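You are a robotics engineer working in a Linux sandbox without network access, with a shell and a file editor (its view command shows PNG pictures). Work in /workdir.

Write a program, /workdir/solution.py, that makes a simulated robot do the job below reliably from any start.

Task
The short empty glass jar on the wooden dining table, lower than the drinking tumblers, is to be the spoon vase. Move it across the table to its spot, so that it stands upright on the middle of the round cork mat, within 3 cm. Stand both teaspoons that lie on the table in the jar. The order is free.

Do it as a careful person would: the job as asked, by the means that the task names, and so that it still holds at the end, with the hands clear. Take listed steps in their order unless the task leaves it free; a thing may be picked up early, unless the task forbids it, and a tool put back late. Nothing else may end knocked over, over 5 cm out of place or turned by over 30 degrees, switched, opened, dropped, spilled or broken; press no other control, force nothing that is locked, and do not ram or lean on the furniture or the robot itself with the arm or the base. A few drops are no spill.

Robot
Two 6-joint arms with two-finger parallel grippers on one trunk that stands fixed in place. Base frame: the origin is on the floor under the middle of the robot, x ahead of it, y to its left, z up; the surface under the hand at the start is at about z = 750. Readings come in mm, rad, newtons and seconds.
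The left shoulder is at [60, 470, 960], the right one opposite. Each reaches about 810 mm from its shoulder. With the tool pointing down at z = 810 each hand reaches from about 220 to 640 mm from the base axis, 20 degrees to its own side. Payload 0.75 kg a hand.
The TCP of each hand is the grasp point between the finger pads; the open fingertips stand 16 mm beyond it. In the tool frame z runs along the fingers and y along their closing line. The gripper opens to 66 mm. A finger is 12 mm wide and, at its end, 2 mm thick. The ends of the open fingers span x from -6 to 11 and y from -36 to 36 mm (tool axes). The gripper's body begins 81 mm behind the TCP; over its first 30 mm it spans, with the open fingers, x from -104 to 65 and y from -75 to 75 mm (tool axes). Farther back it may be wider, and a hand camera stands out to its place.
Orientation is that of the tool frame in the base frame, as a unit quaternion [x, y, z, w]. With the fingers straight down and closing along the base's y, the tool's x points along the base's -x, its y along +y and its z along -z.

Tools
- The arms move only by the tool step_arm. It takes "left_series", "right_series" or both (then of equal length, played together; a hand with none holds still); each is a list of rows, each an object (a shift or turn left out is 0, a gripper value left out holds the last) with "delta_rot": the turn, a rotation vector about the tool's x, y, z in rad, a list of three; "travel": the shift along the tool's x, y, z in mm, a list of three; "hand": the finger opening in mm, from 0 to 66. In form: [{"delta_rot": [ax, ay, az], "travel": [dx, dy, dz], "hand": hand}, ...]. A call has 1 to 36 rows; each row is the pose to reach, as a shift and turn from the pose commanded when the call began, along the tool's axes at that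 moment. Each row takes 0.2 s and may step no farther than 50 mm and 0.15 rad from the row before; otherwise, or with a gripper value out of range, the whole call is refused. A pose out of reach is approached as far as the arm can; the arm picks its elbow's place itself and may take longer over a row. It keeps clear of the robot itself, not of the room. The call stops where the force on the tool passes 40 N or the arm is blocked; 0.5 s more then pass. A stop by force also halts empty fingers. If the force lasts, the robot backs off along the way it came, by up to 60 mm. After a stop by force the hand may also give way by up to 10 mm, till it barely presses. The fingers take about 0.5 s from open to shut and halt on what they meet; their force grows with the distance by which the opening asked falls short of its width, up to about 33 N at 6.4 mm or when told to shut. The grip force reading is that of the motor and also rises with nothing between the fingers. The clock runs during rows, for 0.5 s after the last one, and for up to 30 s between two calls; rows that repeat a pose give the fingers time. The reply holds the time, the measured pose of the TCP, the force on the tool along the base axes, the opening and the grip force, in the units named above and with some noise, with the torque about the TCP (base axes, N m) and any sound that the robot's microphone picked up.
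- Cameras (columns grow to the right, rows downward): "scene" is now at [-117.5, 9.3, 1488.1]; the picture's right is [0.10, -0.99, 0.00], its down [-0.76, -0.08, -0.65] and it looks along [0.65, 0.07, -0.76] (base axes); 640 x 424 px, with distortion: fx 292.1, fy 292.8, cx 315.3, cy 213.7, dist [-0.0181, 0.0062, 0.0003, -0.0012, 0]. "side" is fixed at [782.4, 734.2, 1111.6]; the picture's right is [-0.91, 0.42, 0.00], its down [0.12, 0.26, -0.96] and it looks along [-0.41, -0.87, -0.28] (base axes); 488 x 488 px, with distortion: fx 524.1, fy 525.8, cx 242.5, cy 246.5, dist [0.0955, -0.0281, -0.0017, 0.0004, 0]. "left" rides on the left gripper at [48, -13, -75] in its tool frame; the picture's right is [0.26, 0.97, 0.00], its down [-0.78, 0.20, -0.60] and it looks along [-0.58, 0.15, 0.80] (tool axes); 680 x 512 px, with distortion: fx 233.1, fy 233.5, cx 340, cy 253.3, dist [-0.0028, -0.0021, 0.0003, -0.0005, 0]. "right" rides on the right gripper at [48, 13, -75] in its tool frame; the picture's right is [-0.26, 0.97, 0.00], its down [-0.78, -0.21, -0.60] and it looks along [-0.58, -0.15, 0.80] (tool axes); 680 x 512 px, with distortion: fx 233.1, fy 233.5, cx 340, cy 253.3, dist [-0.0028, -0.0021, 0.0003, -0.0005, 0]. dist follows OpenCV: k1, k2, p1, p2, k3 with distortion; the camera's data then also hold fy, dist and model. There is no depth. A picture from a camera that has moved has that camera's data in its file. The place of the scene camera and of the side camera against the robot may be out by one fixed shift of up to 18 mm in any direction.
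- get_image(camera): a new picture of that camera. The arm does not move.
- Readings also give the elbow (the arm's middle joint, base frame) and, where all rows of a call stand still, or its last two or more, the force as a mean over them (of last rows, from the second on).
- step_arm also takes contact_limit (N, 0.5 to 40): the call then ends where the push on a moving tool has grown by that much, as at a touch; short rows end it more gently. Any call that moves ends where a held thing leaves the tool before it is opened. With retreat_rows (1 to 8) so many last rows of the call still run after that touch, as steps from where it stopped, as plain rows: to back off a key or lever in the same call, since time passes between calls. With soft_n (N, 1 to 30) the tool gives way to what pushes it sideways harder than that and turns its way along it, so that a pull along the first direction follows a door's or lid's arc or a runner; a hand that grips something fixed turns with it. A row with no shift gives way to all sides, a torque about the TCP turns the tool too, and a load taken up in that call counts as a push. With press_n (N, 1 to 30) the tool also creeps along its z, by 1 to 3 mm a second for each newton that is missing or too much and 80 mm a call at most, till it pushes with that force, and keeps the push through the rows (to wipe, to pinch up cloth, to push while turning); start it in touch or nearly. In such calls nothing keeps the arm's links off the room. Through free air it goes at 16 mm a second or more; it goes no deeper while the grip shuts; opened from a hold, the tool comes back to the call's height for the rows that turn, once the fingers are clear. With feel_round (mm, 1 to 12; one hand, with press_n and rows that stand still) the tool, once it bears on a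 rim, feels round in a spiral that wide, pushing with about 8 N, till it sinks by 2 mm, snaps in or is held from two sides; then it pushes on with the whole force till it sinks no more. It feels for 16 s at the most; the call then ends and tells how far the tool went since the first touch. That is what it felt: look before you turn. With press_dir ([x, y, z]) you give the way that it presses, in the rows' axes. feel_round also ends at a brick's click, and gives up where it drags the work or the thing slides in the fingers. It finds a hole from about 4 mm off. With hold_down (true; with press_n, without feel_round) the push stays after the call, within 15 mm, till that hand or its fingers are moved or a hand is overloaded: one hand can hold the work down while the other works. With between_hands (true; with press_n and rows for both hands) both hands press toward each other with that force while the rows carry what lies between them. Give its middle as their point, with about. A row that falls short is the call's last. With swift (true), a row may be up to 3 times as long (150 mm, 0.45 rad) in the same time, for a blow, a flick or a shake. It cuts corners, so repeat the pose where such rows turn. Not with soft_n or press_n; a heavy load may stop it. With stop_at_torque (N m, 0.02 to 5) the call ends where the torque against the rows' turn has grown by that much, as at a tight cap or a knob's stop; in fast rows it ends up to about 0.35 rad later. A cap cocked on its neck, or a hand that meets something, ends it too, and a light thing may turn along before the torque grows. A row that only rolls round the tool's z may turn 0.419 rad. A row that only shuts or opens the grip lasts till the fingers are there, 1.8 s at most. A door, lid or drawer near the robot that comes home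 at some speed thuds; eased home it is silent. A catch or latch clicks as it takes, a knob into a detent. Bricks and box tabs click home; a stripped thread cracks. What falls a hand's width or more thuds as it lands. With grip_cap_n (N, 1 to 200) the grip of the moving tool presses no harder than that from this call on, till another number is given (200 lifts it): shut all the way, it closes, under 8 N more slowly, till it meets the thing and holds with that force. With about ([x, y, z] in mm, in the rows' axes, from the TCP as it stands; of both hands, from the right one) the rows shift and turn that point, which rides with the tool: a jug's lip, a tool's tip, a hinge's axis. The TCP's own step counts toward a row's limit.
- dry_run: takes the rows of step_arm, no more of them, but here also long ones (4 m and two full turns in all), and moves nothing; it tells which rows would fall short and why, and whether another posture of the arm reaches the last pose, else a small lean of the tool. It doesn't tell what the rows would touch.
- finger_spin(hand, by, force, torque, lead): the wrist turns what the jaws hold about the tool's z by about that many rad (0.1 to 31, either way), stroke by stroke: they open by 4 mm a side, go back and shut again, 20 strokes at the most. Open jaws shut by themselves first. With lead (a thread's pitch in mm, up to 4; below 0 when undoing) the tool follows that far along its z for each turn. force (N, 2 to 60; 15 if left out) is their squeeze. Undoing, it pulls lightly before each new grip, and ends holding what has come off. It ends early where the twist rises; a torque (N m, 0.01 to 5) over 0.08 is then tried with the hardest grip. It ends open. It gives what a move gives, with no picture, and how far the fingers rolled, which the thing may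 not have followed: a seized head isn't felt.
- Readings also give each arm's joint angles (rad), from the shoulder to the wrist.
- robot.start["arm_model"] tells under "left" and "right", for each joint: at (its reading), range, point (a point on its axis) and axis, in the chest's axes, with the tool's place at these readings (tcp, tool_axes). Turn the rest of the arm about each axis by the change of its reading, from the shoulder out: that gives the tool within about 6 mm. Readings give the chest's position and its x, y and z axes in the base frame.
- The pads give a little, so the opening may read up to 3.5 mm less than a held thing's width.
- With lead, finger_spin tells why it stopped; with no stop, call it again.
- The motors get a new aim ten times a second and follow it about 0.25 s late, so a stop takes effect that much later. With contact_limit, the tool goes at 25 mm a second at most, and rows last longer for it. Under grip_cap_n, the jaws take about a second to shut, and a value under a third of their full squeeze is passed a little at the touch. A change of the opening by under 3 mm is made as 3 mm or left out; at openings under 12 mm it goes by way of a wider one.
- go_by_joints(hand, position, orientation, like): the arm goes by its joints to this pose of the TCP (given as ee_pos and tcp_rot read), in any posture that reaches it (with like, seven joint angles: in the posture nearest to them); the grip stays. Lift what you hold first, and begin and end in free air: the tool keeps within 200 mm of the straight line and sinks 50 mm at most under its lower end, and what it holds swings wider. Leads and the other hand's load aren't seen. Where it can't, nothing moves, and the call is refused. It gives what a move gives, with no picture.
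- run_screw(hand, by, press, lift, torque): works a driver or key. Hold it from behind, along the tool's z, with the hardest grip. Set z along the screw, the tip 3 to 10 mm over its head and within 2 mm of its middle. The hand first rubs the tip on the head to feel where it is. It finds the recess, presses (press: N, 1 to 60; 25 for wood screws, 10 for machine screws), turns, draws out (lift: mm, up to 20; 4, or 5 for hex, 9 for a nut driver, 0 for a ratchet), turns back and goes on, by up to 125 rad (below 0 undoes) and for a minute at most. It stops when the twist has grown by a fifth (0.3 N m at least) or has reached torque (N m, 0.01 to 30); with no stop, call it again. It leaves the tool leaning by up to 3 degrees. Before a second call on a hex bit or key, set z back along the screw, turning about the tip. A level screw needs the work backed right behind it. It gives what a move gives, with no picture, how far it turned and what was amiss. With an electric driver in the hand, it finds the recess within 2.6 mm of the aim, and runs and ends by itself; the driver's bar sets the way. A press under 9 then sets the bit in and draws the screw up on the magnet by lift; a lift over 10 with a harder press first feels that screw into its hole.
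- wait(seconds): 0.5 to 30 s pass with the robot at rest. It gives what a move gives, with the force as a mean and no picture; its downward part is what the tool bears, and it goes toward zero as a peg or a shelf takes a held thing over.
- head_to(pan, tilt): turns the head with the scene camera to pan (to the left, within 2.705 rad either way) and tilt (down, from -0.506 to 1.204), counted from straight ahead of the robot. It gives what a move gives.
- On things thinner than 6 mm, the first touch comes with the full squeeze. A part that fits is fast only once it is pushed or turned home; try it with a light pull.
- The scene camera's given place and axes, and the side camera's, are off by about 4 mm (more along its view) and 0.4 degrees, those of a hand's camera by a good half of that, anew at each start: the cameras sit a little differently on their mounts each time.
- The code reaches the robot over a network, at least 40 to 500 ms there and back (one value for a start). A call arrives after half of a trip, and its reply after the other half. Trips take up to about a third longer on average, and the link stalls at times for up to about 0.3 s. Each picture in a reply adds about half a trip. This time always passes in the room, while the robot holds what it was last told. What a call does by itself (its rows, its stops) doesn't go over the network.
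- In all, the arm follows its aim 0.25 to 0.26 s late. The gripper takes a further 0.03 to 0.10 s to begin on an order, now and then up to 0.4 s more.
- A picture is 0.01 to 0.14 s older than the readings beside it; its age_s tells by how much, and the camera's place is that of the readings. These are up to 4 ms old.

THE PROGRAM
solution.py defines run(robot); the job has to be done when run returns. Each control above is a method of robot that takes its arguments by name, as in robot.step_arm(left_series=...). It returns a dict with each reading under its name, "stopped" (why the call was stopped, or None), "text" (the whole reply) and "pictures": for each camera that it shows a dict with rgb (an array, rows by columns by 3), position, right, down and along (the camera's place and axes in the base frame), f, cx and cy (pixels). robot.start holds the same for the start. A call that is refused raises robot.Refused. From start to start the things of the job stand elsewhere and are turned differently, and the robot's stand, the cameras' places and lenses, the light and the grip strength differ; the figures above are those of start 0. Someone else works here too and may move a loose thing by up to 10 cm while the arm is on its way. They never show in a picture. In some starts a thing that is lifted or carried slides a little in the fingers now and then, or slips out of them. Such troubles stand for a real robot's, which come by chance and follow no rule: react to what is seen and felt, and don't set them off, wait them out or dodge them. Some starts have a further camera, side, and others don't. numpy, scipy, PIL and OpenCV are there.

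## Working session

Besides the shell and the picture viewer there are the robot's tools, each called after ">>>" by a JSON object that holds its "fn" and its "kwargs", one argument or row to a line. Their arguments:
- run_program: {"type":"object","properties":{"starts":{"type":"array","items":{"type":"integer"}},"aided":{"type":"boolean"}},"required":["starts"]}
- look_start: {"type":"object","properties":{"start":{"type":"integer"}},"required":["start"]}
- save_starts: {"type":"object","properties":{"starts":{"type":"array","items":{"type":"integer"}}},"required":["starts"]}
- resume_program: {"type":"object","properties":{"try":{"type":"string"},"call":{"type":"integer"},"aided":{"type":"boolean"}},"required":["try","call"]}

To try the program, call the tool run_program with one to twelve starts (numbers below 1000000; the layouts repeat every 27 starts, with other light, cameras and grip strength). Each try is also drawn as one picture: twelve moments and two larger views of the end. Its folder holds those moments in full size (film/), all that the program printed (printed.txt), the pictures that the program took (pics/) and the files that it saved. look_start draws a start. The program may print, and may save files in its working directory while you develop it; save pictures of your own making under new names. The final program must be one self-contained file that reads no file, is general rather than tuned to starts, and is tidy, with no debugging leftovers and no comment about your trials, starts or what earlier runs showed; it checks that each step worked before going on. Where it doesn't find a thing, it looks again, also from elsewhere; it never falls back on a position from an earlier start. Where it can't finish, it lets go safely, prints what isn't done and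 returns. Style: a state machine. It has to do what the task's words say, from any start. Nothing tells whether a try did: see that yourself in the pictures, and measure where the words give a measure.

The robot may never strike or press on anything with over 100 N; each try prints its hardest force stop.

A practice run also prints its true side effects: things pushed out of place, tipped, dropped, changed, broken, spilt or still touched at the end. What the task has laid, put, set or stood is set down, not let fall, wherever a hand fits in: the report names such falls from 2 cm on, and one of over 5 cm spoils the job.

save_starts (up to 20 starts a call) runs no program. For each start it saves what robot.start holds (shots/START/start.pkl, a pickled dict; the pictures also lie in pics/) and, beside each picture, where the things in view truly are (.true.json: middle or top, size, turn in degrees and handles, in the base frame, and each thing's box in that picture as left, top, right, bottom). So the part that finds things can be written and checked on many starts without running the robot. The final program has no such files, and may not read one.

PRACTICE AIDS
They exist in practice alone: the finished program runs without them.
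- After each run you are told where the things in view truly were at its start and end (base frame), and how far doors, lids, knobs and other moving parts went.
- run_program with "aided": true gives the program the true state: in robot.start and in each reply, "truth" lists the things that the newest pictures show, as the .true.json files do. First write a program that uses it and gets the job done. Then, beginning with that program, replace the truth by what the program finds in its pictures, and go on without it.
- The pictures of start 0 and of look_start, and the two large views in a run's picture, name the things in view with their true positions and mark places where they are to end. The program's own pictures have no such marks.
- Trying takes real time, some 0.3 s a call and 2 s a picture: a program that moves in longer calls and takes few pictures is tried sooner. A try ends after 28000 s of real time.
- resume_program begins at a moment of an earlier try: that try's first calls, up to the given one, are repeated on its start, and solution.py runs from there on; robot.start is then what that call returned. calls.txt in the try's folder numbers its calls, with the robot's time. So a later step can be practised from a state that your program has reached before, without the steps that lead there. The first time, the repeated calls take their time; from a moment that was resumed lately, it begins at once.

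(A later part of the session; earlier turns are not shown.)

```bash
cd /workdir && wc -l src/*.py && cat src/f_job.py
```

```text
  224 src/a_geometry.py
  403 src/b_vision.py
   77 src/c_things.py
  220 src/d_arm.py
  100 src/e_plans.py
  665 src/f_job.py
 1689 total


# ---------------------------------------------------------------------------------- job

PLATFORM = (-19830.0, 0.0, 20000.0, 850.0)  # the robot's own, up to x = 170
LOOSE_UPRIGHT = spread((40, 40, 0.4), (0.3, 0.3, 0))
LOOSE_LYING = spread((40, 40, 0.4), (0.5, 0.3, 30))
LOOSE_PROPPED = spread((40, 40, 7), (8, 6, 30))
LEANING_HANDLES = leaning_handles()
SEARCH_TARGETS = np.array([(x, y, TABLE_Z) for x in (420, 620) for y in (0, -300, 300)])
CLEAR_SPOON = 0.62  # the score from which on a find is surely a spoon
ON_THE_MIDDLE = 18.0
MOST_SETBACKS, MOST_REPEATS = 20, 7


class Job:
    """A state machine: each state is a method that returns the next one."""

    def __init__(self, robot):
        self.robot = robot
        self.belief = Belief()
        self.belief.reset("scene camera", spread(9, 0.45))
        self.arms = {side: Arm(side, robot, self.belief, self.read) for side in ("left", "right")}
        self.read(robot.start)
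        self.mat, self.jar, self.spoon = Thing("mat", MAT), Thing("jar", JAR), Thing("spoon", SPOON)
        self.bystanders = []  # upright cylinders: x, y, radius, top
        self.handles = []  # points along each spoon that stands in the jar, from the jar's foot
        self.doubted = []  # (shape, place) where a closer look showed no such thing
        self.setbacks = []
        self.calibrated = self.jar_placed = False
        self.offered = self.stood = 0  # how often a spoon was brought to the jar, and let go in it
        self.counted = self.spoons_left = True
        self.worker = self.held = self.picked_at = self.pinch = self.plan = None
        self.first_scene = self.scene = None

    def run(self):
        state = self.begin
        while state:
            try:
                state = state()
            except Setback as setback:
                print(f"Setback: {setback}.")
                self.setbacks.append(str(setback))
                state = self.let_go if self.patience() > -2 else None
        self.report()

    def report(self):
        undone = []
        if not self.jar_placed:
            undone.append("the jar is not on the middle of the mat")
        if self.spoons_left and len(self.handles) < 2:
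            undone.append(f"{len(self.handles)} of the 2 teaspoons seen standing in the jar")
        elif self.spoons_left:
            undone.append("two teaspoons stand in the jar, yet one more seems to lie on the table")
        if undone:
            print("Not done: " + "; ".join(undone) + ".")
        elif len(self.handles) < 2:
            print("The jar is on the mat. Both teaspoons were stood in it and none lies on the "
                  "table, but only one handle can be made out.")
        else:
            print("The jar is on the mat, and both teaspoons stand in it.")

    def repeats(self):
        """How often the last setback had happened before."""
        return self.setbacks[:-1].count(self.setbacks[-1]) if self.setbacks else 0

    def patience(self):
        """How many more setbacks may be tried again."""
        most_repeated = max(collections.Counter(self.setbacks).values(), default=0)
        return min(MOST_SETBACKS - len(self.setbacks), MOST_REPEATS - most_repeated)

    # ---- seeing

    def read(self, reply):
        for arm in self.arms.values():
            arm.read(reply)

    def picture(self, camera):
        return self.robot.get_image(camera=camera)["pictures"][camera]

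    def view(self, camera):
        return View(self.picture(camera), self.arms, camera)

    def place(self, thing):
        return thing.pose(self.belief)[:3, 3]

    def floor(self, x, y):
        middle = self.place(self.mat)
        return TABLE_Z + MAT_HEIGHT * (np.hypot(x - middle[0], y - middle[1]) < MAT_RADIUS - 15)

    def candidates(self, view, shape, area, count):
        if shape is FALLEN_JAR and not view.arm:
            view = view.without(self.first_scene)
        floor = bare_table if shape is MAT else self.floor
        return search(view, self.belief, shape, area, count, floor)

    def looseness(self, shape, pose):
        if shape in (MAT, JAR):
            return LOOSE_UPRIGHT
        ends = carry(pose, [(x, 0, 0) for x in (-SPOON_HALF, 0, SPOON_HALF)])
        on_mat = min(gap(end, self.place(self.mat)) for end in ends) < MAT_RADIUS
        return LOOSE_PROPPED if on_mat else LOOSE_LYING

    def merit(self, view, near, shape, score, pose):
        """A find's score, in the light of what is expected and of what has proved false."""
        if not view.arm:
            score -= 0.12 * sum(other is shape and gap(place, pose[:, 3]) < 50
                                for other, place in self.doubted)
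        if near is None or shape is SPOON and score < CLEAR_SPOON:
            return score
        if shape is SPOON:
            return 2 - gap(near, pose[:, 3]) / 1000
        return score + 0.08 * (shape is JAR) - gap(near, pose[:, 3]) / 1000

    def spot(self, view, thing, area, least=0.45, near=None, may_have_fallen=False):
        """Looks for a resting thing in an area of a view, and measures it. True if it is there.

        The fallen jar's outline also fits the standing jar fairly well, so it ranks lower.
        """
        either = may_have_fallen and thing is self.jar and self.setbacks
        found = [(self.merit(view, near, shape, score, pose), shape, score, pose)
                 for shape in ((JAR, FALLEN_JAR) if either else (thing.shape,))
                 for score, pose in self.candidates(view, shape, area, 3)]
        found.sort(key=lambda entry: 0.16 * (entry[1] is FALLEN_JAR) - entry[0])
        for merit, shape, score, pose in found:
            if merit < least or self.is_something_else(view, shape, score, pose):
                continue
            looseness = self.looseness(shape, pose)
            if thing.origin is None:
                thing.put(self.belief, pose, looseness * (10, 10, 1, 1, 1, 10))
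            if track(self.belief, view, thing, shape, pose, looseness):
                return True
        return False

    def is_something_else(self, view, shape, score, pose):
        """Whether a "jar" looks more like a shaker or a tumbler, or a "spoon" is one in the jar."""
        if shape in (JAR, FALLEN_JAR):
            # Seen along its axis, the fallen jar has a tumbler's outline.
            expected = self.jar.shape is FALLEN_JAR and gap(self.place(self.jar), pose[:, 3]) < 25
            trusted = shape is FALLEN_JAR and (expected or not view.arm)
            return any(self.candidates(view, rival, around(pose[:, 3], 20), 1)[0][0] > score + 0.05
                       for rival in ((SHAKER,) if trusted else (SHAKER, TUMBLER)))
        if shape is SPOON:
            to_camera = invert(view.pose(self.belief))
            middle = view.pixels(carry(to_camera, pose[:3, 3]))
            shown = [view.pixels(carry(to_camera, self.place(self.jar) + line))
                     for line in self.handles]
            return any(np.linalg.norm(pixels - middle, axis=1).min() < 5 for pixels in shown)
        return False

    def confirm(self, view, thing, radius):
        """Measures a thing again, and tells how far it is from where it was thought to be."""
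        before, wide = thing.pose(self.belief), radius > 50
        near = before[:3, 3]
        if not self.spot(view, thing, around(near, radius), near=near, may_have_fallen=wide):
            if wide:
                self.doubted.append((thing.shape, near))
            raise Setback(f"the {thing.name} does not show where it was")
        self.doubted = [(shape, place) for shape, place in self.doubted
                        if shape is not thing.shape or gap(place, self.place(thing)) > 50]
        change = difference(thing.pose(self.belief), before)
        return np.linalg.norm(change[:3]) + SPOON_HALF * abs(change[5])

    def look_for(self, thing, least=0.45, near=None):
        """Looks for a thing in the scene picture and, failing that, with the hands' cameras."""
        areas, targets = [WORK_AREA], list(SEARCH_TARGETS)
        if thing.origin is not None:
            targets.sort(key=lambda target: gap(target, self.place(thing)))
            if near is None:
                areas.insert(0, around(self.place(thing), 20))
        for area in areas:
            if self.spot(self.scene, thing, area, least, near, may_have_fallen=True):
                return True
        for target in targets:
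            arm = self.arms["left" if target[1] > 0 else "right"]
            self.look_at(arm, target, 380, 15 * DEG)
            seen = self.spot(self.view(arm.side), thing, around(target, 220), max(least, 0.52),
                             may_have_fallen=True)
            self.park(arm)
            if seen:
                return True
        return False

    def find(self, thing):
        if not self.look_for(thing):
            raise Setback(f"no {thing.name} is to be seen")

    def find_bystanders(self):
        """The tall things on the table, as upright cylinders."""
        found = [(*self.place(self.jar)[:2], 0, 0)]
        for shape in (SHAKER, TUMBLER):
            for score, pose in self.candidates(self.scene, shape, ((230, 950), WORK_AREA[1]), 3):
                if score > 0.55 and min(gap(pose[:, 3], other) for other in found) > 48:
                    found.append((*pose[:2, 3], shape.radius.max() + 2, TABLE_Z + shape.z[-1] + 8))
        return found[1:]

    def measure_mount(self, view):
        def relative(state):
            return invert(view.pose(state)) @ view.arm.tool(state)

        match = Match(view, Fingertips(view.arm.opening), relative(self.belief), relative,
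                      {view.name + " camera"}, self.belief, reaches=(12, 5, 2))
        if match.good():
            self.belief.adopt(match.belief)

    def measure_mat(self, view):
        """Measures the mat with a camera so far out that the table seems higher or lower."""
        def best_at(rise):
            area = around(self.place(self.mat), 110)
            return search(view, self.belief, MAT, area, 1, lambda x, y: bare_table(x, y) + rise)[0]

        _, shown = max(map(best_at, range(-48, 49, 12)), key=lambda entry: entry[0])
        near = make_pose((*shown[:2, 3], TABLE_Z))
        if not track(self.belief, view, self.mat, MAT, near, LOOSE_UPRIGHT, shown=shown):
            self.doubted.append((MAT, self.place(self.mat)))
            raise Setback("the mat does not show where it was")

    def measure_held_spoon(self, backgrounds):
        """Sees how the spoon has turned or slid in the fingers, against views taken without it."""
        arm, held = self.worker, self.spoon.own_pose(self.belief)
        changes = np.array(list(itertools.product(degrees(-39, 39, 1.5), degrees(-9, 9, 1.5),
                                                  range(-9, 10, 3))))
        poses = np.array([make_pose(TIP, about_y(turn) @ about_z(swing)) @ make_pose(-TIP) @ held
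                          @ make_pose((slide, 0, 0)) for turn, swing, slide in changes])
        fits = 0
        for earlier in backgrounds:
            view = self.view(earlier.name)
            tool = invert(view.pose(self.belief)) @ arm.tool()
            fits += view.newcomer(earlier, HELD_SPOON, tool @ poses)
        best = np.argmax(fits - 0.16 * np.square(changes / (40 * DEG, 9 * DEG, 6)).sum(1))
        if fits[best] < 0.22:
            raise Setback("the spoon does not show in the fingers")
        if abs(changes[best, 0]) > 16 * DEG:
            raise Setback("the spoon has turned in the fingers")
        self.spoon.put(self.belief, poses[best], spread(2, 2), arm)

    # ---- planning

    def other(self, arm):
        return self.arms["left" if arm.side == "right" else "right"]

    def obstacles(self, table=22, jar=True):
        """What each arm has to keep off; table is the height allowed for the flat things on it."""
        fixed = self.bystanders + [PLATFORM, (500, 0, 5000, TABLE_Z + table)]
        if self.jar.origin is not None and not self.jar.holder:
            foot = self.place(self.jar)
            if jar:
                radius = JAR_RADIUS if self.jar.shape is JAR else 56
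                fixed.append((*foot[:2], radius, foot[2] + JAR_HEIGHT))
            fixed += [(x, y, 3, z + 6) for line in self.handles for x, y, z in foot + line[:7:3]]
        hands = {arm: carry(arm.tool(), [(-10, 0, -80), (0, 0, -200)])
                 for arm in self.arms.values()}
        return {arm: fixed + [(x, y, radius, 2000.0) for (x, y, _), radius
                              in zip(hands[self.other(arm)], (110, 60))] for arm in hands}

    def choose(self, purpose, options, *arguments):
        """The best plan; the more often a setback has come, the more it differs from the last."""
        dice = np.random.default_rng(len(self.setbacks))
        whim = 1.5 * self.repeats()
        options = [(cost + whim * dice.random(), *rest) for cost, *rest in options]
        plan = best_plan(options, *arguments)
        if not plan.arm:
            raise Setback(f"no hand can get at {purpose}")
        return plan

    def ways_to_mat(self):
        """Options for taking the standing jar to the mat: a grip, and the jar's frames."""
        start, goal = self.place(self.jar), self.place(self.mat) + MAT_HEIGHT * UP
        route = [np.r_[place[:2], TABLE_Z + CARRY_HEIGHT]
                 for place in jar_route(start, goal, self.bystanders)]
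        for arm, first, last in itertools.product(self.arms.values(), degrees(-75, 75, 15),
                                                  degrees(-30, 30, 30)):
            turns = first, first, (first + last) / 2, last, last
            frames = [make_pose(place, about_z(heading(place - arm.chain.shoulder) + turn))
                      for place, turn in zip([start, *route, goal], turns)]
            for tilt in degrees(10, 73, 7):
                cost = ((tilt - 30 * DEG) / 0.3) ** 2 + first**2 + last**2
                yield cost, arm, (neck_grip(tilt), frames)

    def ways_nearer(self, arm):
        """Ways to put the fallen jar down nearer to an arm, as (cost, the grip's tilts, frames)."""
        lying, mat = self.jar.pose(self.belief), self.place(self.mat)
        place = lying[:3, 3]
        inward = heading(arm.chain.shoulder - place)
        for pull, turn in itertools.product((90, 160), degrees(-60, 60, 30)):
            goal = np.r_[place[:2], TABLE_Z] + pull * level(inward + turn)
            rooms = [gap(point, other) - other[2]
                     for other in self.bystanders for point in (goal, (place + goal) / 2)]
            if min(gap(goal, mat) - MAT_RADIUS, goal[0] - NEAR_EDGE - 60, *rooms) > 60:
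                places = place, place + CARRY_HEIGHT * UP, goal + CARRY_HEIGHT * UP, goal
                frames = [make_pose(point, lying[:3, :3]) @ FALLEN_JAR.foot for point in places]
                yield 18 + turn**2 - pull / 60, degrees(40, 130, 15), frames
< truncated lines 301-345 >
...oses(_, *settings):
            grip = handle_grip(spoon, *settings)
            return [outlook(spoon[:3, 3], grip[:3, :3], 260), shifted(grip, 30 * UP), grip,
                    shifted(grip, 70 * UP)]

        @functools.cache
        def standing_cost(arm, *settings):
            return best_plan(*self.ways_in(arm, invert(handle_grip(spoon, *settings)) @ spoon)).cost

        def cost(hold, lean, roll, skew):
            return (((hold + 52) / 9) ** 2 + ((lean - 8 * DEG) / 0.25) ** 2 + roll
                    + (skew / 0.08) ** 2)

        choices = (-52, -34), degrees(-40, 36, 4), (0, np.pi), degrees(-30, 30, 6)
        options = [(cost(*settings), arm, settings)
                   for arm in self.arms.values() for settings in itertools.product(*choices)]
        return self.choose("the spoon", options, poses, self.obstacles(table=-100), SPOON_OPENING,
                           lambda arm, *settings: standing_cost(arm, *settings[:3]))

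    # ---- moving

    def travel(self, arm, goal):
        """Swings an arm to a posture, by way of raised ones where the direct way lacks room."""
        obstacles = self.obstacles()[arm]

        def raised(q):
            pose = arm.tool(q=q)
            inward = level(heading(arm.chain.shoulder - pose[:3, 3]))
            yield []
            for lift, back in ((70, 0), (140, 0), (120, 70), (220, 120)):
                for _, course in arm.courses([pose, shifted(pose, lift * UP + back * inward)]):
                    if np.abs(course[0] - q).max() < 0.1:
                        yield [course[1]]

        def merit(route):
            legs = list(zip([arm.q] + route, route))
            rooms = [arm.room(q, obstacles, arm.opening, arm.load) for a, b in legs
                     for q in np.linspace(a, b, 3 + int(np.abs(b - a).max() / 0.12))[1:-1]]
            return min(*rooms, 40) - sum(2 + np.abs(b - a).max() for a, b in legs[1:])

        routes = [[goal]]
        if merit([goal]) < 38:
            routes = [up + down + [goal] for up in raised(arm.q) for down in raised(goal)]
        for q in max(routes, key=merit):
            arm.swing(q)

    def park(self, arm):
        pose = make_pose((250, -660 * arm.chain.sign, 1000), tool_axes(-0.6 * arm.chain.sign, 0))
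        goal = min(arm.courses([pose]), key=lambda entry: entry[0])[1][0]
        if np.abs(goal - arm.q).max() > 0.15:
            self.travel(arm, goal)

    def look_at(self, arm, target, distance, tilt, azimuth=None):
        """Points a hand's camera at target, from about this direction."""
        if azimuth is None:
            azimuth = heading(target - arm.chain.shoulder)
        options = [((turn / 0.3) ** 2 + ((slope - tilt) / 0.2) ** 2, arm, (azimuth + turn, slope))
                   for turn in degrees(-60, 60, 10) for slope in degrees(0, 70, 10)]
        plan = self.choose("a place to look from", options,
                           lambda _, *direction: [outlook(target, tool_axes(*direction), distance)],
                           self.obstacles(), FULL_OPENING)
        self.travel(arm, plan.start)
        if arm.opening < FULL_OPENING - 4:
            arm.grip(FULL_OPENING)

    def take(self, thing, in_hand, sigmas, opening, widest):
        """Shuts the fingers towards this opening and checks that the thing halts them."""
        arm = self.worker
        arm.grip(opening)
        if not arm.blocked() or arm.opening > widest:
            raise Setback(f"the fingers have not shut on the {thing.name}")
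        self.held, self.picked_at, self.pinch = thing, arm.tool(), arm.opening
        thing.put(self.belief, in_hand, sigmas, arm)

    def check_hold(self):
        """Feels that the thing is still held, and by a handle's taper how far it has slid."""
        opening = self.worker.opening
        if not self.worker.blocked():
            raise Setback(f"the {self.held.name} has slipped out of the fingers")
        if self.held is self.spoon:
            slide = np.clip((opening - self.pinch) / Spoon.TAPER, -20, 20)
            self.spoon.origin = self.spoon.origin @ make_pose((slide, 0, 0))
        self.pinch = opening

    def release(self):
        """Opens the fingers and draws the hand back."""
        arm, thing = self.worker, self.held
        if thing is self.jar:
            pose = thing.pose(self.belief)
            x, y, _ = carry(pose, JAR_HEIGHT / 2 * UP)
            thing.shape, yaw = (JAR, 0.0) if pose[2, 2] > 0.7 else (FALLEN_JAR, heading(pose[:, 2]))
            pose = make_pose((x, y, self.floor(x, y)), about_z(yaw))
            thing.put(self.belief, pose, self.looseness(thing.shape, pose) * (0.1, 0.1, 1, 1, 1, 1))
        elif thing:
            thing.origin = thing.holder = None
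        self.held, arm.load = None, NO_LOAD
        wide = thing is self.jar or arm.opening > 45
        arm.grip(FULL_OPENING if wide else max(arm.opening, RELEASE_OPENING))
        pose = arm.tool()
        arm.move(backed(pose, 25, 8))
        arm.withdraw(backed(pose, 45, 32)[:3, 3] - pose[:3, 3])
        self.worker = None

    # ---- states

    def begin(self):
        for arm in self.arms.values():
            arm.aim_at(arm.q)
        self.read(self.robot.head_to(pan=0.0, tilt=0.85))
        return self.survey

    def survey(self):
        """Clears the view, sees how things stand, and picks the next step."""
        for arm in sorted(self.arms.values(), key=lambda arm: arm.chain.sign * arm.tool()[1, 3]):
            self.park(arm)
        self.scene = self.view("scene")
        self.first_scene = self.first_scene or self.scene
        self.find(self.mat)
        if not self.calibrated:
            return self.calibrate
        self.jar_placed = False
        self.find(self.jar)
        off_middle = gap(self.place(self.jar), self.place(self.mat))
        self.jar_placed = self.jar.shape is JAR and off_middle < ON_THE_MIDDLE
        self.bystanders = self.find_bystanders()
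        if not self.jar_placed:
            return self.approach_jar
        return self.seek_spoon if self.counted else self.count_spoons

    def calibrate(self):
        """Each hand looks at its fingertips and at the mat, to learn its errors."""
        for arm in self.arms.values():
            radial = heading(self.place(self.mat) - arm.chain.shoulder)
            for distance, tilt, turn in ((330, 10, 0), (280, 45, 30), (280, 45, -30)):
                self.look_at(arm, self.place(self.mat), distance, tilt * DEG, radial + turn * DEG)
                picture = self.picture(arm.side)
                self.measure_mount(View(picture, self.arms, arm.side, fingers_hide=False))
                self.measure_mat(View(picture, self.arms, arm.side))
            self.park(arm)
        self.calibrated = True
        return self.survey

    def approach_jar(self):
        plan = self.plan_jar()
        self.travel(plan.arm, plan.start)
        plan.arm.grip(FULL_OPENING)
        self.confirm(self.view(plan.arm.side), self.jar, 130)
        self.plan = self.plan_jar()
        if self.plan.arm is not plan.arm:
            self.park(plan.arm)
        if np.abs(self.plan.start - self.plan.arm.q).max() > 0.12:
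            self.travel(self.plan.arm, self.plan.start)
        return self.grip_jar

    def grip_jar(self):
        arm = self.worker = self.plan.arm
        shape, (grip, frames) = self.jar.shape, self.plan.settings

        def frame():
            pose = self.jar.pose(self.belief)
            return make_pose(pose[:3, 3], frames[0][:3, :3]) if shape is JAR else pose @ shape.foot

        arm.grip(FULL_OPENING)
        for back, up in ((65, 25), (25, 15), (18, 11)) if shape is JAR else ((65, 25), (50, 20)):
            arm.settle(backed(frame() @ grip, back, up), tolerance=back / 8)
            if self.confirm(self.view(arm.side), self.jar, 25) > 16:
                raise Setback("the jar has moved")
        arm.settle(backed(frame() @ grip, 10, 6), tolerance=2, step=6)
        arm.settle(frame() @ grip, tolerance=2.6, step=6)
        if np.linalg.norm(arm.miss(frame() @ grip)) > 4:
            raise Setback("the fingers do not get round the jar's neck")
        in_hand = invert(arm.tool()) @ frame()
        in_hand[1, 3] = 0
        opening = LIGHT_HOLD if shape is JAR else FIRM_HOLD
        self.take(self.jar, in_hand, spread((3, 1, 3), (2, 3, 0)), opening, 60)
        return self.carry_jar if shape is JAR else self.stand_jar

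    def move_jar(self):
        grip, frames = self.plan.settings
        for frame in frames[1:-1]:
            self.worker.settle(frame @ grip, tolerance=6, step=10)
            self.check_hold()

    def stand_jar(self):
        """Turns the fallen jar upright, or draws it nearer, and puts it down."""
        grip, frames = self.plan.settings
        self.move_jar()
        if not self.worker.touch_down(frames[-1] @ grip, 20):
            raise Setback("the fallen jar does not come to rest")
        self.release()
        return self.survey

    def carry_jar(self):
        self.move_jar()
        return self.set_jar

    def set_jar(self):
        """Lowers the jar onto the mat, while the other hand watches."""
        arm, watcher = self.worker, self.other(self.worker)
        grip, frames = self.plan.settings
        self.look_at(watcher, self.place(self.mat) + 30 * UP, 330, 40 * DEG)
        self.confirm(self.view(watcher.side), self.mat, 120)
        down = make_pose(self.place(self.mat) + MAT_HEIGHT * UP, frames[-1][:3, :3]) @ grip
        arm.settle(shifted(down, (CARRY_HEIGHT - MAT_HEIGHT) * UP), tolerance=6, step=10)
        self.check_hold()
        if not arm.touch_down(down, 16):
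            raise Setback("the jar does not come to rest on the mat")
        self.release()
        self.confirm(self.view(watcher.side), self.jar, 40)
        return self.survey

    def seek_spoon(self):
        """Looks for a spoon that still lies about. In the jar, one handle can hide the other."""
        if len(self.handles) == 2:
            self.spoons_left = self.spot(self.scene, self.spoon, WORK_AREA, least=CLEAR_SPOON)
        elif self.handles and self.stood >= 2:
            self.spoons_left = self.look_for(self.spoon, least=CLEAR_SPOON)
        elif not self.look_for(self.spoon, near=self.place(self.jar)):
            self.counted = False
            raise Setback("no spoon is to be seen")
        return self.approach_spoon if self.spoons_left else None

    def approach_spoon(self):
        plan = self.plan_spoon()
        self.travel(plan.arm, plan.start)
        plan.arm.grip(FULL_OPENING)
        moved = self.confirm(self.view(plan.arm.side), self.spoon, 130)
        self.plan = self.plan_spoon()
        if self.plan.arm is not plan.arm:
            self.park(plan.arm)
        if moved > 40 or np.abs(self.plan.start - self.plan.arm.q).max() > 0.3:
            self.travel(self.plan.arm, self.plan.start)
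            self.confirm(self.view(self.plan.arm.side), self.spoon, 40)
        return self.grip_spoon

    def grip_spoon(self):
        arm = self.worker = self.plan.arm

        def grip():
            return handle_grip(self.spoon.pose(self.belief), *self.plan.settings)

        arm.grip(SPOON_OPENING)
        for up in (60, 24):
            arm.settle(shifted(grip(), up * UP), tolerance=up / 8)
            pose, view = self.spoon.pose(self.belief), self.view(arm.side)
            if not track(self.belief, view, self.spoon, SPOON, pose, spread((4, 8, 1), (1, 1, 4))):
                raise Setback("the spoon has moved")
        arm.settle(shifted(grip(), 8 * UP), tolerance=3, step=8)
        arm.touch_down(grip(), 14)
        spoon = self.spoon.pose(self.belief)
        lying = make_pose(spoon[:3, 3], about_z(heading(spoon[:, 0])))
        in_hand = invert(handle_grip(spoon, *self.plan.settings[:3])) @ lying
        self.take(self.spoon, in_hand, spread((3, 1, 4), (4, 4, 1.5)), 0.0, 19)
        arm.load = np.c_[carry(in_hand, SPOON_BALLS[:, :3]), SPOON_BALLS[:, 3]]
        arm.withdraw(70 * UP)
        self.check_hold()
        return self.carry_spoon

    def carry_spoon(self):
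        arm = self.worker
        self.offered, self.counted = self.offered + 1, False
        in_hand = self.spoon.own_pose(self.belief)
        self.plan = self.choose("the jar's mouth", *self.ways_in(arm, in_hand))
        self.travel(arm, self.plan.start)
        self.check_hold()
        return self.stand_spoon

    def stand_spoon(self):
        """Lowers the spoon into the jar, bowl first, while the other hand watches."""
        arm, watcher = self.worker, self.other(self.worker)

        def way():
            in_hand = self.spoon.own_pose(self.belief)
            return way_in(self.place(self.jar), in_hand, *self.plan.settings)

        self.look_at(watcher, self.place(self.jar) + 120 * UP, 300, 50 * DEG,
                     self.plan.settings[0] + watcher.chain.sign * 130 * DEG)
        background = self.view(watcher.side)
        self.confirm(background, self.jar, 40)
        for _ in range(4):
            arm.settle(way()[1], tolerance=4)
            self.check_hold()
            self.measure_held_spoon((background, self.scene))
            tip = carry(self.spoon.own_pose(self.belief), SPOON_TIP)
            if gap(carry(arm.tool(), tip), carry(way()[1], tip)) < 4.5:
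                break
        else:
            raise Setback("the spoon does not come over the jar's mouth")
        arm.settle(way()[2], tolerance=6, step=8)
        self.check_hold()
        arm.move(way()[3], step=8)
        self.check_hold()
        self.stood += 1
        self.release()
        return self.count_spoons

    def count_spoons(self):
        """Counts the handles that all three cameras see leaning in the jar."""
        bars = []
        for arm in self.arms.values():
            self.look_at(arm, self.place(self.jar) + 80 * UP, 320, 50 * DEG)
        for camera in ("left", "right", "scene"):
            view = self.view(camera)
            if view.arm:
                self.confirm(view, self.jar, 40)
                self.park(view.arm)
            lines = self.place(self.jar) + LEANING_HANDLES
            bars.append(view.bars(carry(invert(view.pose(self.belief)), lines)))
        shown = itertools.islice(clearest_bars(bars, 0.45), min(self.offered, 2))
        self.handles = [LEANING_HANDLES[index] for index in shown]
        self.counted = True
        return self.survey

    def let_go(self):
        """After a setback: takes what is held back to where it came from, and frees the hand."""
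        arm = self.worker
        if arm:
            self.read(self.robot.wait(seconds=1.0))
            if self.held and arm.blocked():
                for q in arm.trail[:0:-1]:
                    arm.swing(q)
                arm.settle(shifted(self.picked_at, 16 * UP), tolerance=6)
                arm.touch_down(self.picked_at, 20)
            self.release()
        return self.survey if self.patience() > 0 else None


def run(robot):
    Job(robot).run()
```

```bash
cd /workdir && cat src/c_things.py
```

```text
# ------------------------------------------------------------------------------- things

class Thing:
    """A thing whose pose is in the belief: in the base frame, or in the tool that holds it."""

    def __init__(self, name, shape):
        self.name, self.shape = name, shape
        self.origin = self.holder = None

    def put(self, belief, pose, sigmas, holder=None):
        self.origin, self.holder = pose, holder
        belief.reset(self.name, sigmas)

    def own_pose(self, belief):
        return nudged(self.origin, belief[self.name])

    def pose(self, belief, readings=None):
        if not self.holder:
            return self.own_pose(belief)
        return self.holder.tool(belief, readings and readings[self.holder]) @ self.own_pose(belief)

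    def unknowns(self):
        return {self.name} | (self.holder.unknowns() if self.holder else set())


class Match:
    """A shape's outline drawn onto the edges of a view.

    relative(belief) is the shape's pose in the camera's frame; it shows near the given pose.
    """

    def __init__(self, view, shape, pose, relative, unknowns, prior, reaches=(6, 3, 2)):
        self.view, self.relative, self.unknowns = view, relative, sorted(unknowns)
        self.belief, self.quality, self.visible = prior, 0.0, 0.0
        for reach in reaches:
            points, pixels, normals, strength = view.edges(shape, pose, reach)
            clear = strength > 0.6
            if clear.sum() < 6:
                return
            self.points, self.pixels, self.normals = points[clear], pixels[clear], normals[clear]
            scale = view.focal[0] / np.linalg.norm(carry(pose, self.points), axis=1)
            noise = np.hypot(0.6, shape.roughness * scale)
            self.belief, self.surprise, self.sigmas = prior.updated(
                self.errors, self.unknowns, noise, self.belief.mean)
            pose = relative(self.belief)
        fitting = np.abs(self.errors(self.belief)) < 1.3 * noise
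        self.visible = np.mean(strength >= 0)
        self.quality = np.sum(fitting) / np.sum(strength >= 0)

    def errors(self, belief):
        shown = self.view.pixels(carry(self.relative(belief), self.points))
        return np.sum((shown - self.pixels) * self.normals, axis=1)

    def good(self):
        return self.visible > 0.3 and self.quality > 0.6


def track(belief, view, thing, shape, near, looseness, shown=None):
    """Measures a thing that shows near this pose of its own. True if it is clearly there.

    If the view agrees with where the thing was, it teaches the hand's and the camera's
    errors as well. Otherwise the thing has moved, and its old place is forgotten.
    """
    def relative(state):
        return invert(view.pose(state)) @ thing.pose(state, view.readings)

    loose = belief.released(thing.name, difference(near, thing.origin), looseness)
    first = relative(loose) if shown is None else invert(view.pose(belief)) @ shown
    match = Match(view, shape, first, relative, view.unknowns() | thing.unknowns(), loose)
    if match.good():
        unmoved, surprise, _ = belief.updated(match.errors, match.unknowns, match.sigmas,
                                              match.belief.mean, robust=False)
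        belief.adopt(unmoved if surprise < match.surprise + 16 else match.belief)
        thing.shape = shape
    return match.good()
```

```bash
cd /workdir && sed -n 298,348p src/f_job.py; ls; ls dev; cat dev/same.py; cat dev/replay.py
```

```text
        foot = mat + MAT_HEIGHT * UP if by_the_mat else lying[:3, 3]
        ways_up = [(turn**2, degrees(25, 88, 9), righting(lying, foot, turn))
                   for turn in degrees(-180, 180, 30)]
        for arm in self.arms.values():
            for cost, tilts, frames in [*ways_up, *self.ways_nearer(arm)]:
                for roll, lean, tilt in itertools.product((0, np.pi), degrees(-30, 30, 15), tilts):
                    awkward = ((tilt - 65 * DEG) / 0.6) ** 2 + roll / 2 + (lean / 0.4) ** 2
                    yield cost + awkward, arm, (neck_grip(tilt, roll, lean), frames)

    def plan_jar(self):
        upright = self.jar.shape is JAR

        def poses(_, grip, frames):
            way = [frame @ grip for a, b in zip(frames, frames[1:])
                   for frame in between(a, b, 70, 0.5)]
            first = frames[0] @ grip
            return [outlook(carry(frames[0], 50 * UP), first[:3, :3], 260 if upright else 210),
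                    backed(first, 25, 15), first, *way, backed(way[-1], 60, 50)]

        options = self.ways_to_mat() if upright else self.ways_to_stand()
        obstacles = self.obstacles(table=0, jar=False)
        return self.choose("the jar", options, poses, obstacles, FULL_OPENING)

    def ways_in(self, arm, in_hand):
        """What best_plan needs to choose how this arm stands a spoon, held so, in the jar."""
        jar = self.place(self.jar)

        def poses(_, azimuth, incline):
            way = way_in(jar, in_hand, azimuth, incline)
            return way + [backed(way[-1], 70, 25)]

        options = [((turn / 0.6) ** 2 + ((incline - 12 * DEG) / 0.08) ** 2, arm,
                    (heading(jar - arm.chain.shoulder) + turn, incline))
                   for turn in degrees(-72, 72, 6) for incline in degrees(4, 24, 4)]
        return options, poses, self.obstacles(), RELEASE_OPENING

    def plan_spoon(self):
        spoon = self.spoon.pose(self.belief)

        def poses(_, *settings):
            grip = handle_grip(spoon, *settings)
            return [outlook(spoon[:3, 3], grip[:3, :3], 260), shifted(grip, 30 * UP), grip,
                    shifted(grip, 70 * UP)]

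        @functools.cache
        def standing_cost(arm, *settings):
            return best_plan(*self.ways_in(arm, invert(handle_grip(spoon, *settings)) @ spoon)).cost

        def cost(hold, lean, roll, skew):
            return (((hold + 52) / 9) ** 2 + ((lean - 8 * DEG) / 0.25) ** 2 + roll
                    + (skew / 0.08) ** 2)
dev
final_v1.py
pics
runs
shots
snaps
solution.py
src
src_v1
src_v2
src_v3
src_v4
src_v5
start0
v
base.py
build.py
cam.py
data.py
ed.py
errmodel.py
fal
fal_data.py
fal_true.pkl
fal_yaw.pkl
fing.py
fit0.py
jaronly.py
kin.py
lay.py
lg.sh
load.py
mk_fal.py
mk_ro.py
mk_up.py
mkposes.py
pics.py
poses.pkl
prof.py
refused.py
replay.py
ro
same.py
snap.py
t_by.py
t_crop.py
t_fal2.py
t_fal3.py
t_fal4.py
t_fal5.py
t_fallen.py
t_force.py
t_fp.py
t_fric.py
t_held.py
t_mat.py
t_plan.py
t_plan2.py
t_plan3.py
t_rival.py
t_ro.py
t_runs.py
t_scene.py
t_sp.py
t_sp2.py
t_stand.py
t_up.py
up
wrap.py
from replay import *
import json
run=sys.argv[1]
M=types.ModuleType('M'); exec(compile(source(),'sol','exec'),M.__dict__)
start,L=pickle.load(open(glob.glob(f'/workdir/runs/*{run}*/log.pkl')[0],'rb'))
def flat(x):
    if isinstance(x,dict): return [v for k in sorted(x) for v in flat(x[k])]
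    if isinstance(x,(list,tuple)): return [v for a in x for v in flat(a)]
    return [] if isinstance(x,str) else [float(x)]
class F(Fake):
    worst=0
    def __getattr__(s,n):
        g=Fake.__getattr__(s,n)
        def f(**k):
            if s.i<len(s.L):
                a,b=flat(k),flat(s.L[s.i][1])
                d=9e9 if len(a)!=len(b) else max([abs(x-y) for x,y in zip(a,b)],default=0)
                if d>0.5: print('differs at',s.i,n,d); raise Stop
                F.worst=max(F.worst,d)
            return g(**k)
        return f
r=F(start,L,10**6)
try: M.run(r)
except Stop: print('stopped')
print(run,r.i,'of',len(L),'worst',F.worst)
from load import *
class Stop(BaseException): pass
class Fake:
    class Refused(Exception): pass
    def __init__(s,start,L,stop): s.start=start; s.L=L; s.i=0; s.stop=stop
    def __getattr__(s,n):
        def f(**k):
            if s.i>=min(s.stop,len(s.L)) or s.L[s.i][0]!=n: raise Stop
            r=s.L[s.i][2]; s.i+=1
            if isinstance(r,str): raise s.Refused(r)
            return r
        return f
def replay(run,stop=10**6,patch=None,own=True):
    import os; d=glob.glob(f"/workdir/runs/*{run}*")[0]; os.getcwd=lambda:d
    """returns module, job, views{call:view}, marks{call:[(pixels,colour)]}"""
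    M=types.ModuleType('M'); exec(compile(open(glob.glob(f'/workdir/runs/*{run}*/solution.py')[0]).read() if own else source()+open('/workdir/dev/wrap.py').read(),'sol','exec'),M.__dict__)
    if patch: patch(M)
    start,L=pickle.load(open(glob.glob(f'/workdir/runs/*{run}*/log.pkl')[0],'rb')); views={}; marks={}; jobs=[]
    def seen(r,v,*a,**k): v.n=len(M._L); views[v.n]=v; v.belief0=M.copy.deepcopy(jobs[0].belief); v.truth=dict(M._TRUTH); v.things={t.name:M.copy.copy(t) for t in (jobs[0].mat,jobs[0].jar,jobs[0].spoon)}
    M._wrap(M.View,'__init__',seen); M._wrap(M.Job,'__init__',before=lambda j,r:jobs.append(j))
    def matched(r,m,v,shape,first,rel,*a,**k):
        marks.setdefault(v.n,[]).append((v.trace(shape,rel(m.belief)[None])[1][0],(0,255,0) if m.good() else (0,0,255)))
    M._wrap(M.Match,'__init__',matched)
    def searched(r,v,b,shape,*a):
        if r: marks.setdefault(v.n,[]).append((v.trace(shape,(M.invert(v.pose(b))@r[0][1])[None])[1][0],(255,255,0)))
    M._wrap(None,'search',searched)
    try: M.run(Fake(start,L,stop),save=False)
    except Stop: pass
    return M,jobs[0],views,marks
def draw(v,marks,z=1,crop=None):
    im=cv2.resize((v.rgb[...,::-1]*(.6+.4*v.free[...,None])).astype(np.uint8),None,fx=z,fy=z,interpolation=cv2.INTER_CUBIC)
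    for px,c in marks:
        for a in px: cv2.circle(im,tuple(np.clip((a+.5)*z,-99,5000).astype(int).tolist()),1,c,-1)
    if crop: x,y,w,h=[int(c*z) for c in crop]; im=im[y:y+h,x:x+w].copy()
    cv2.putText(im,f'{v.n} {v.name}',(4,14),0,.5,(0,255,255)); return im
def sheet(ims,cols=2,path='/workdir/v/a.jpg'):
    h=max(i.shape[0] for i in ims); w=max(i.shape[1] for i in ims)
    ims=[np.pad(i,((0,h-i.shape[0]),(0,w-i.shape[1]),(0,0))) for i in ims]; cols=min(cols,len(ims))
    while len(ims)%cols: ims.append(ims[0]*0)
    cv2.imwrite(path,np.vstack([np.hstack(ims[i:i+cols]) for i in range(0,len(ims),cols)]),[1,88])
if __name__=='__main__':
    ns=[int(a) for a in sys.argv[2].split(',')]
    M,j,V,K=replay(sys.argv[1],max(ns))
    crop=eval(sys.argv[4]) if len(sys.argv)>4 else None
    print('\n'.join(l[:190] for l in M._OUT if int(l.split('#')[1].split()[0]) in ns))
    sheet([draw(V[n],K.get(n,[]),float(sys.argv[3]) if len(sys.argv)>3 else 1,crop) for n in ns],int(sys.argv[5]) if len(sys.argv)>5 else 2)
```

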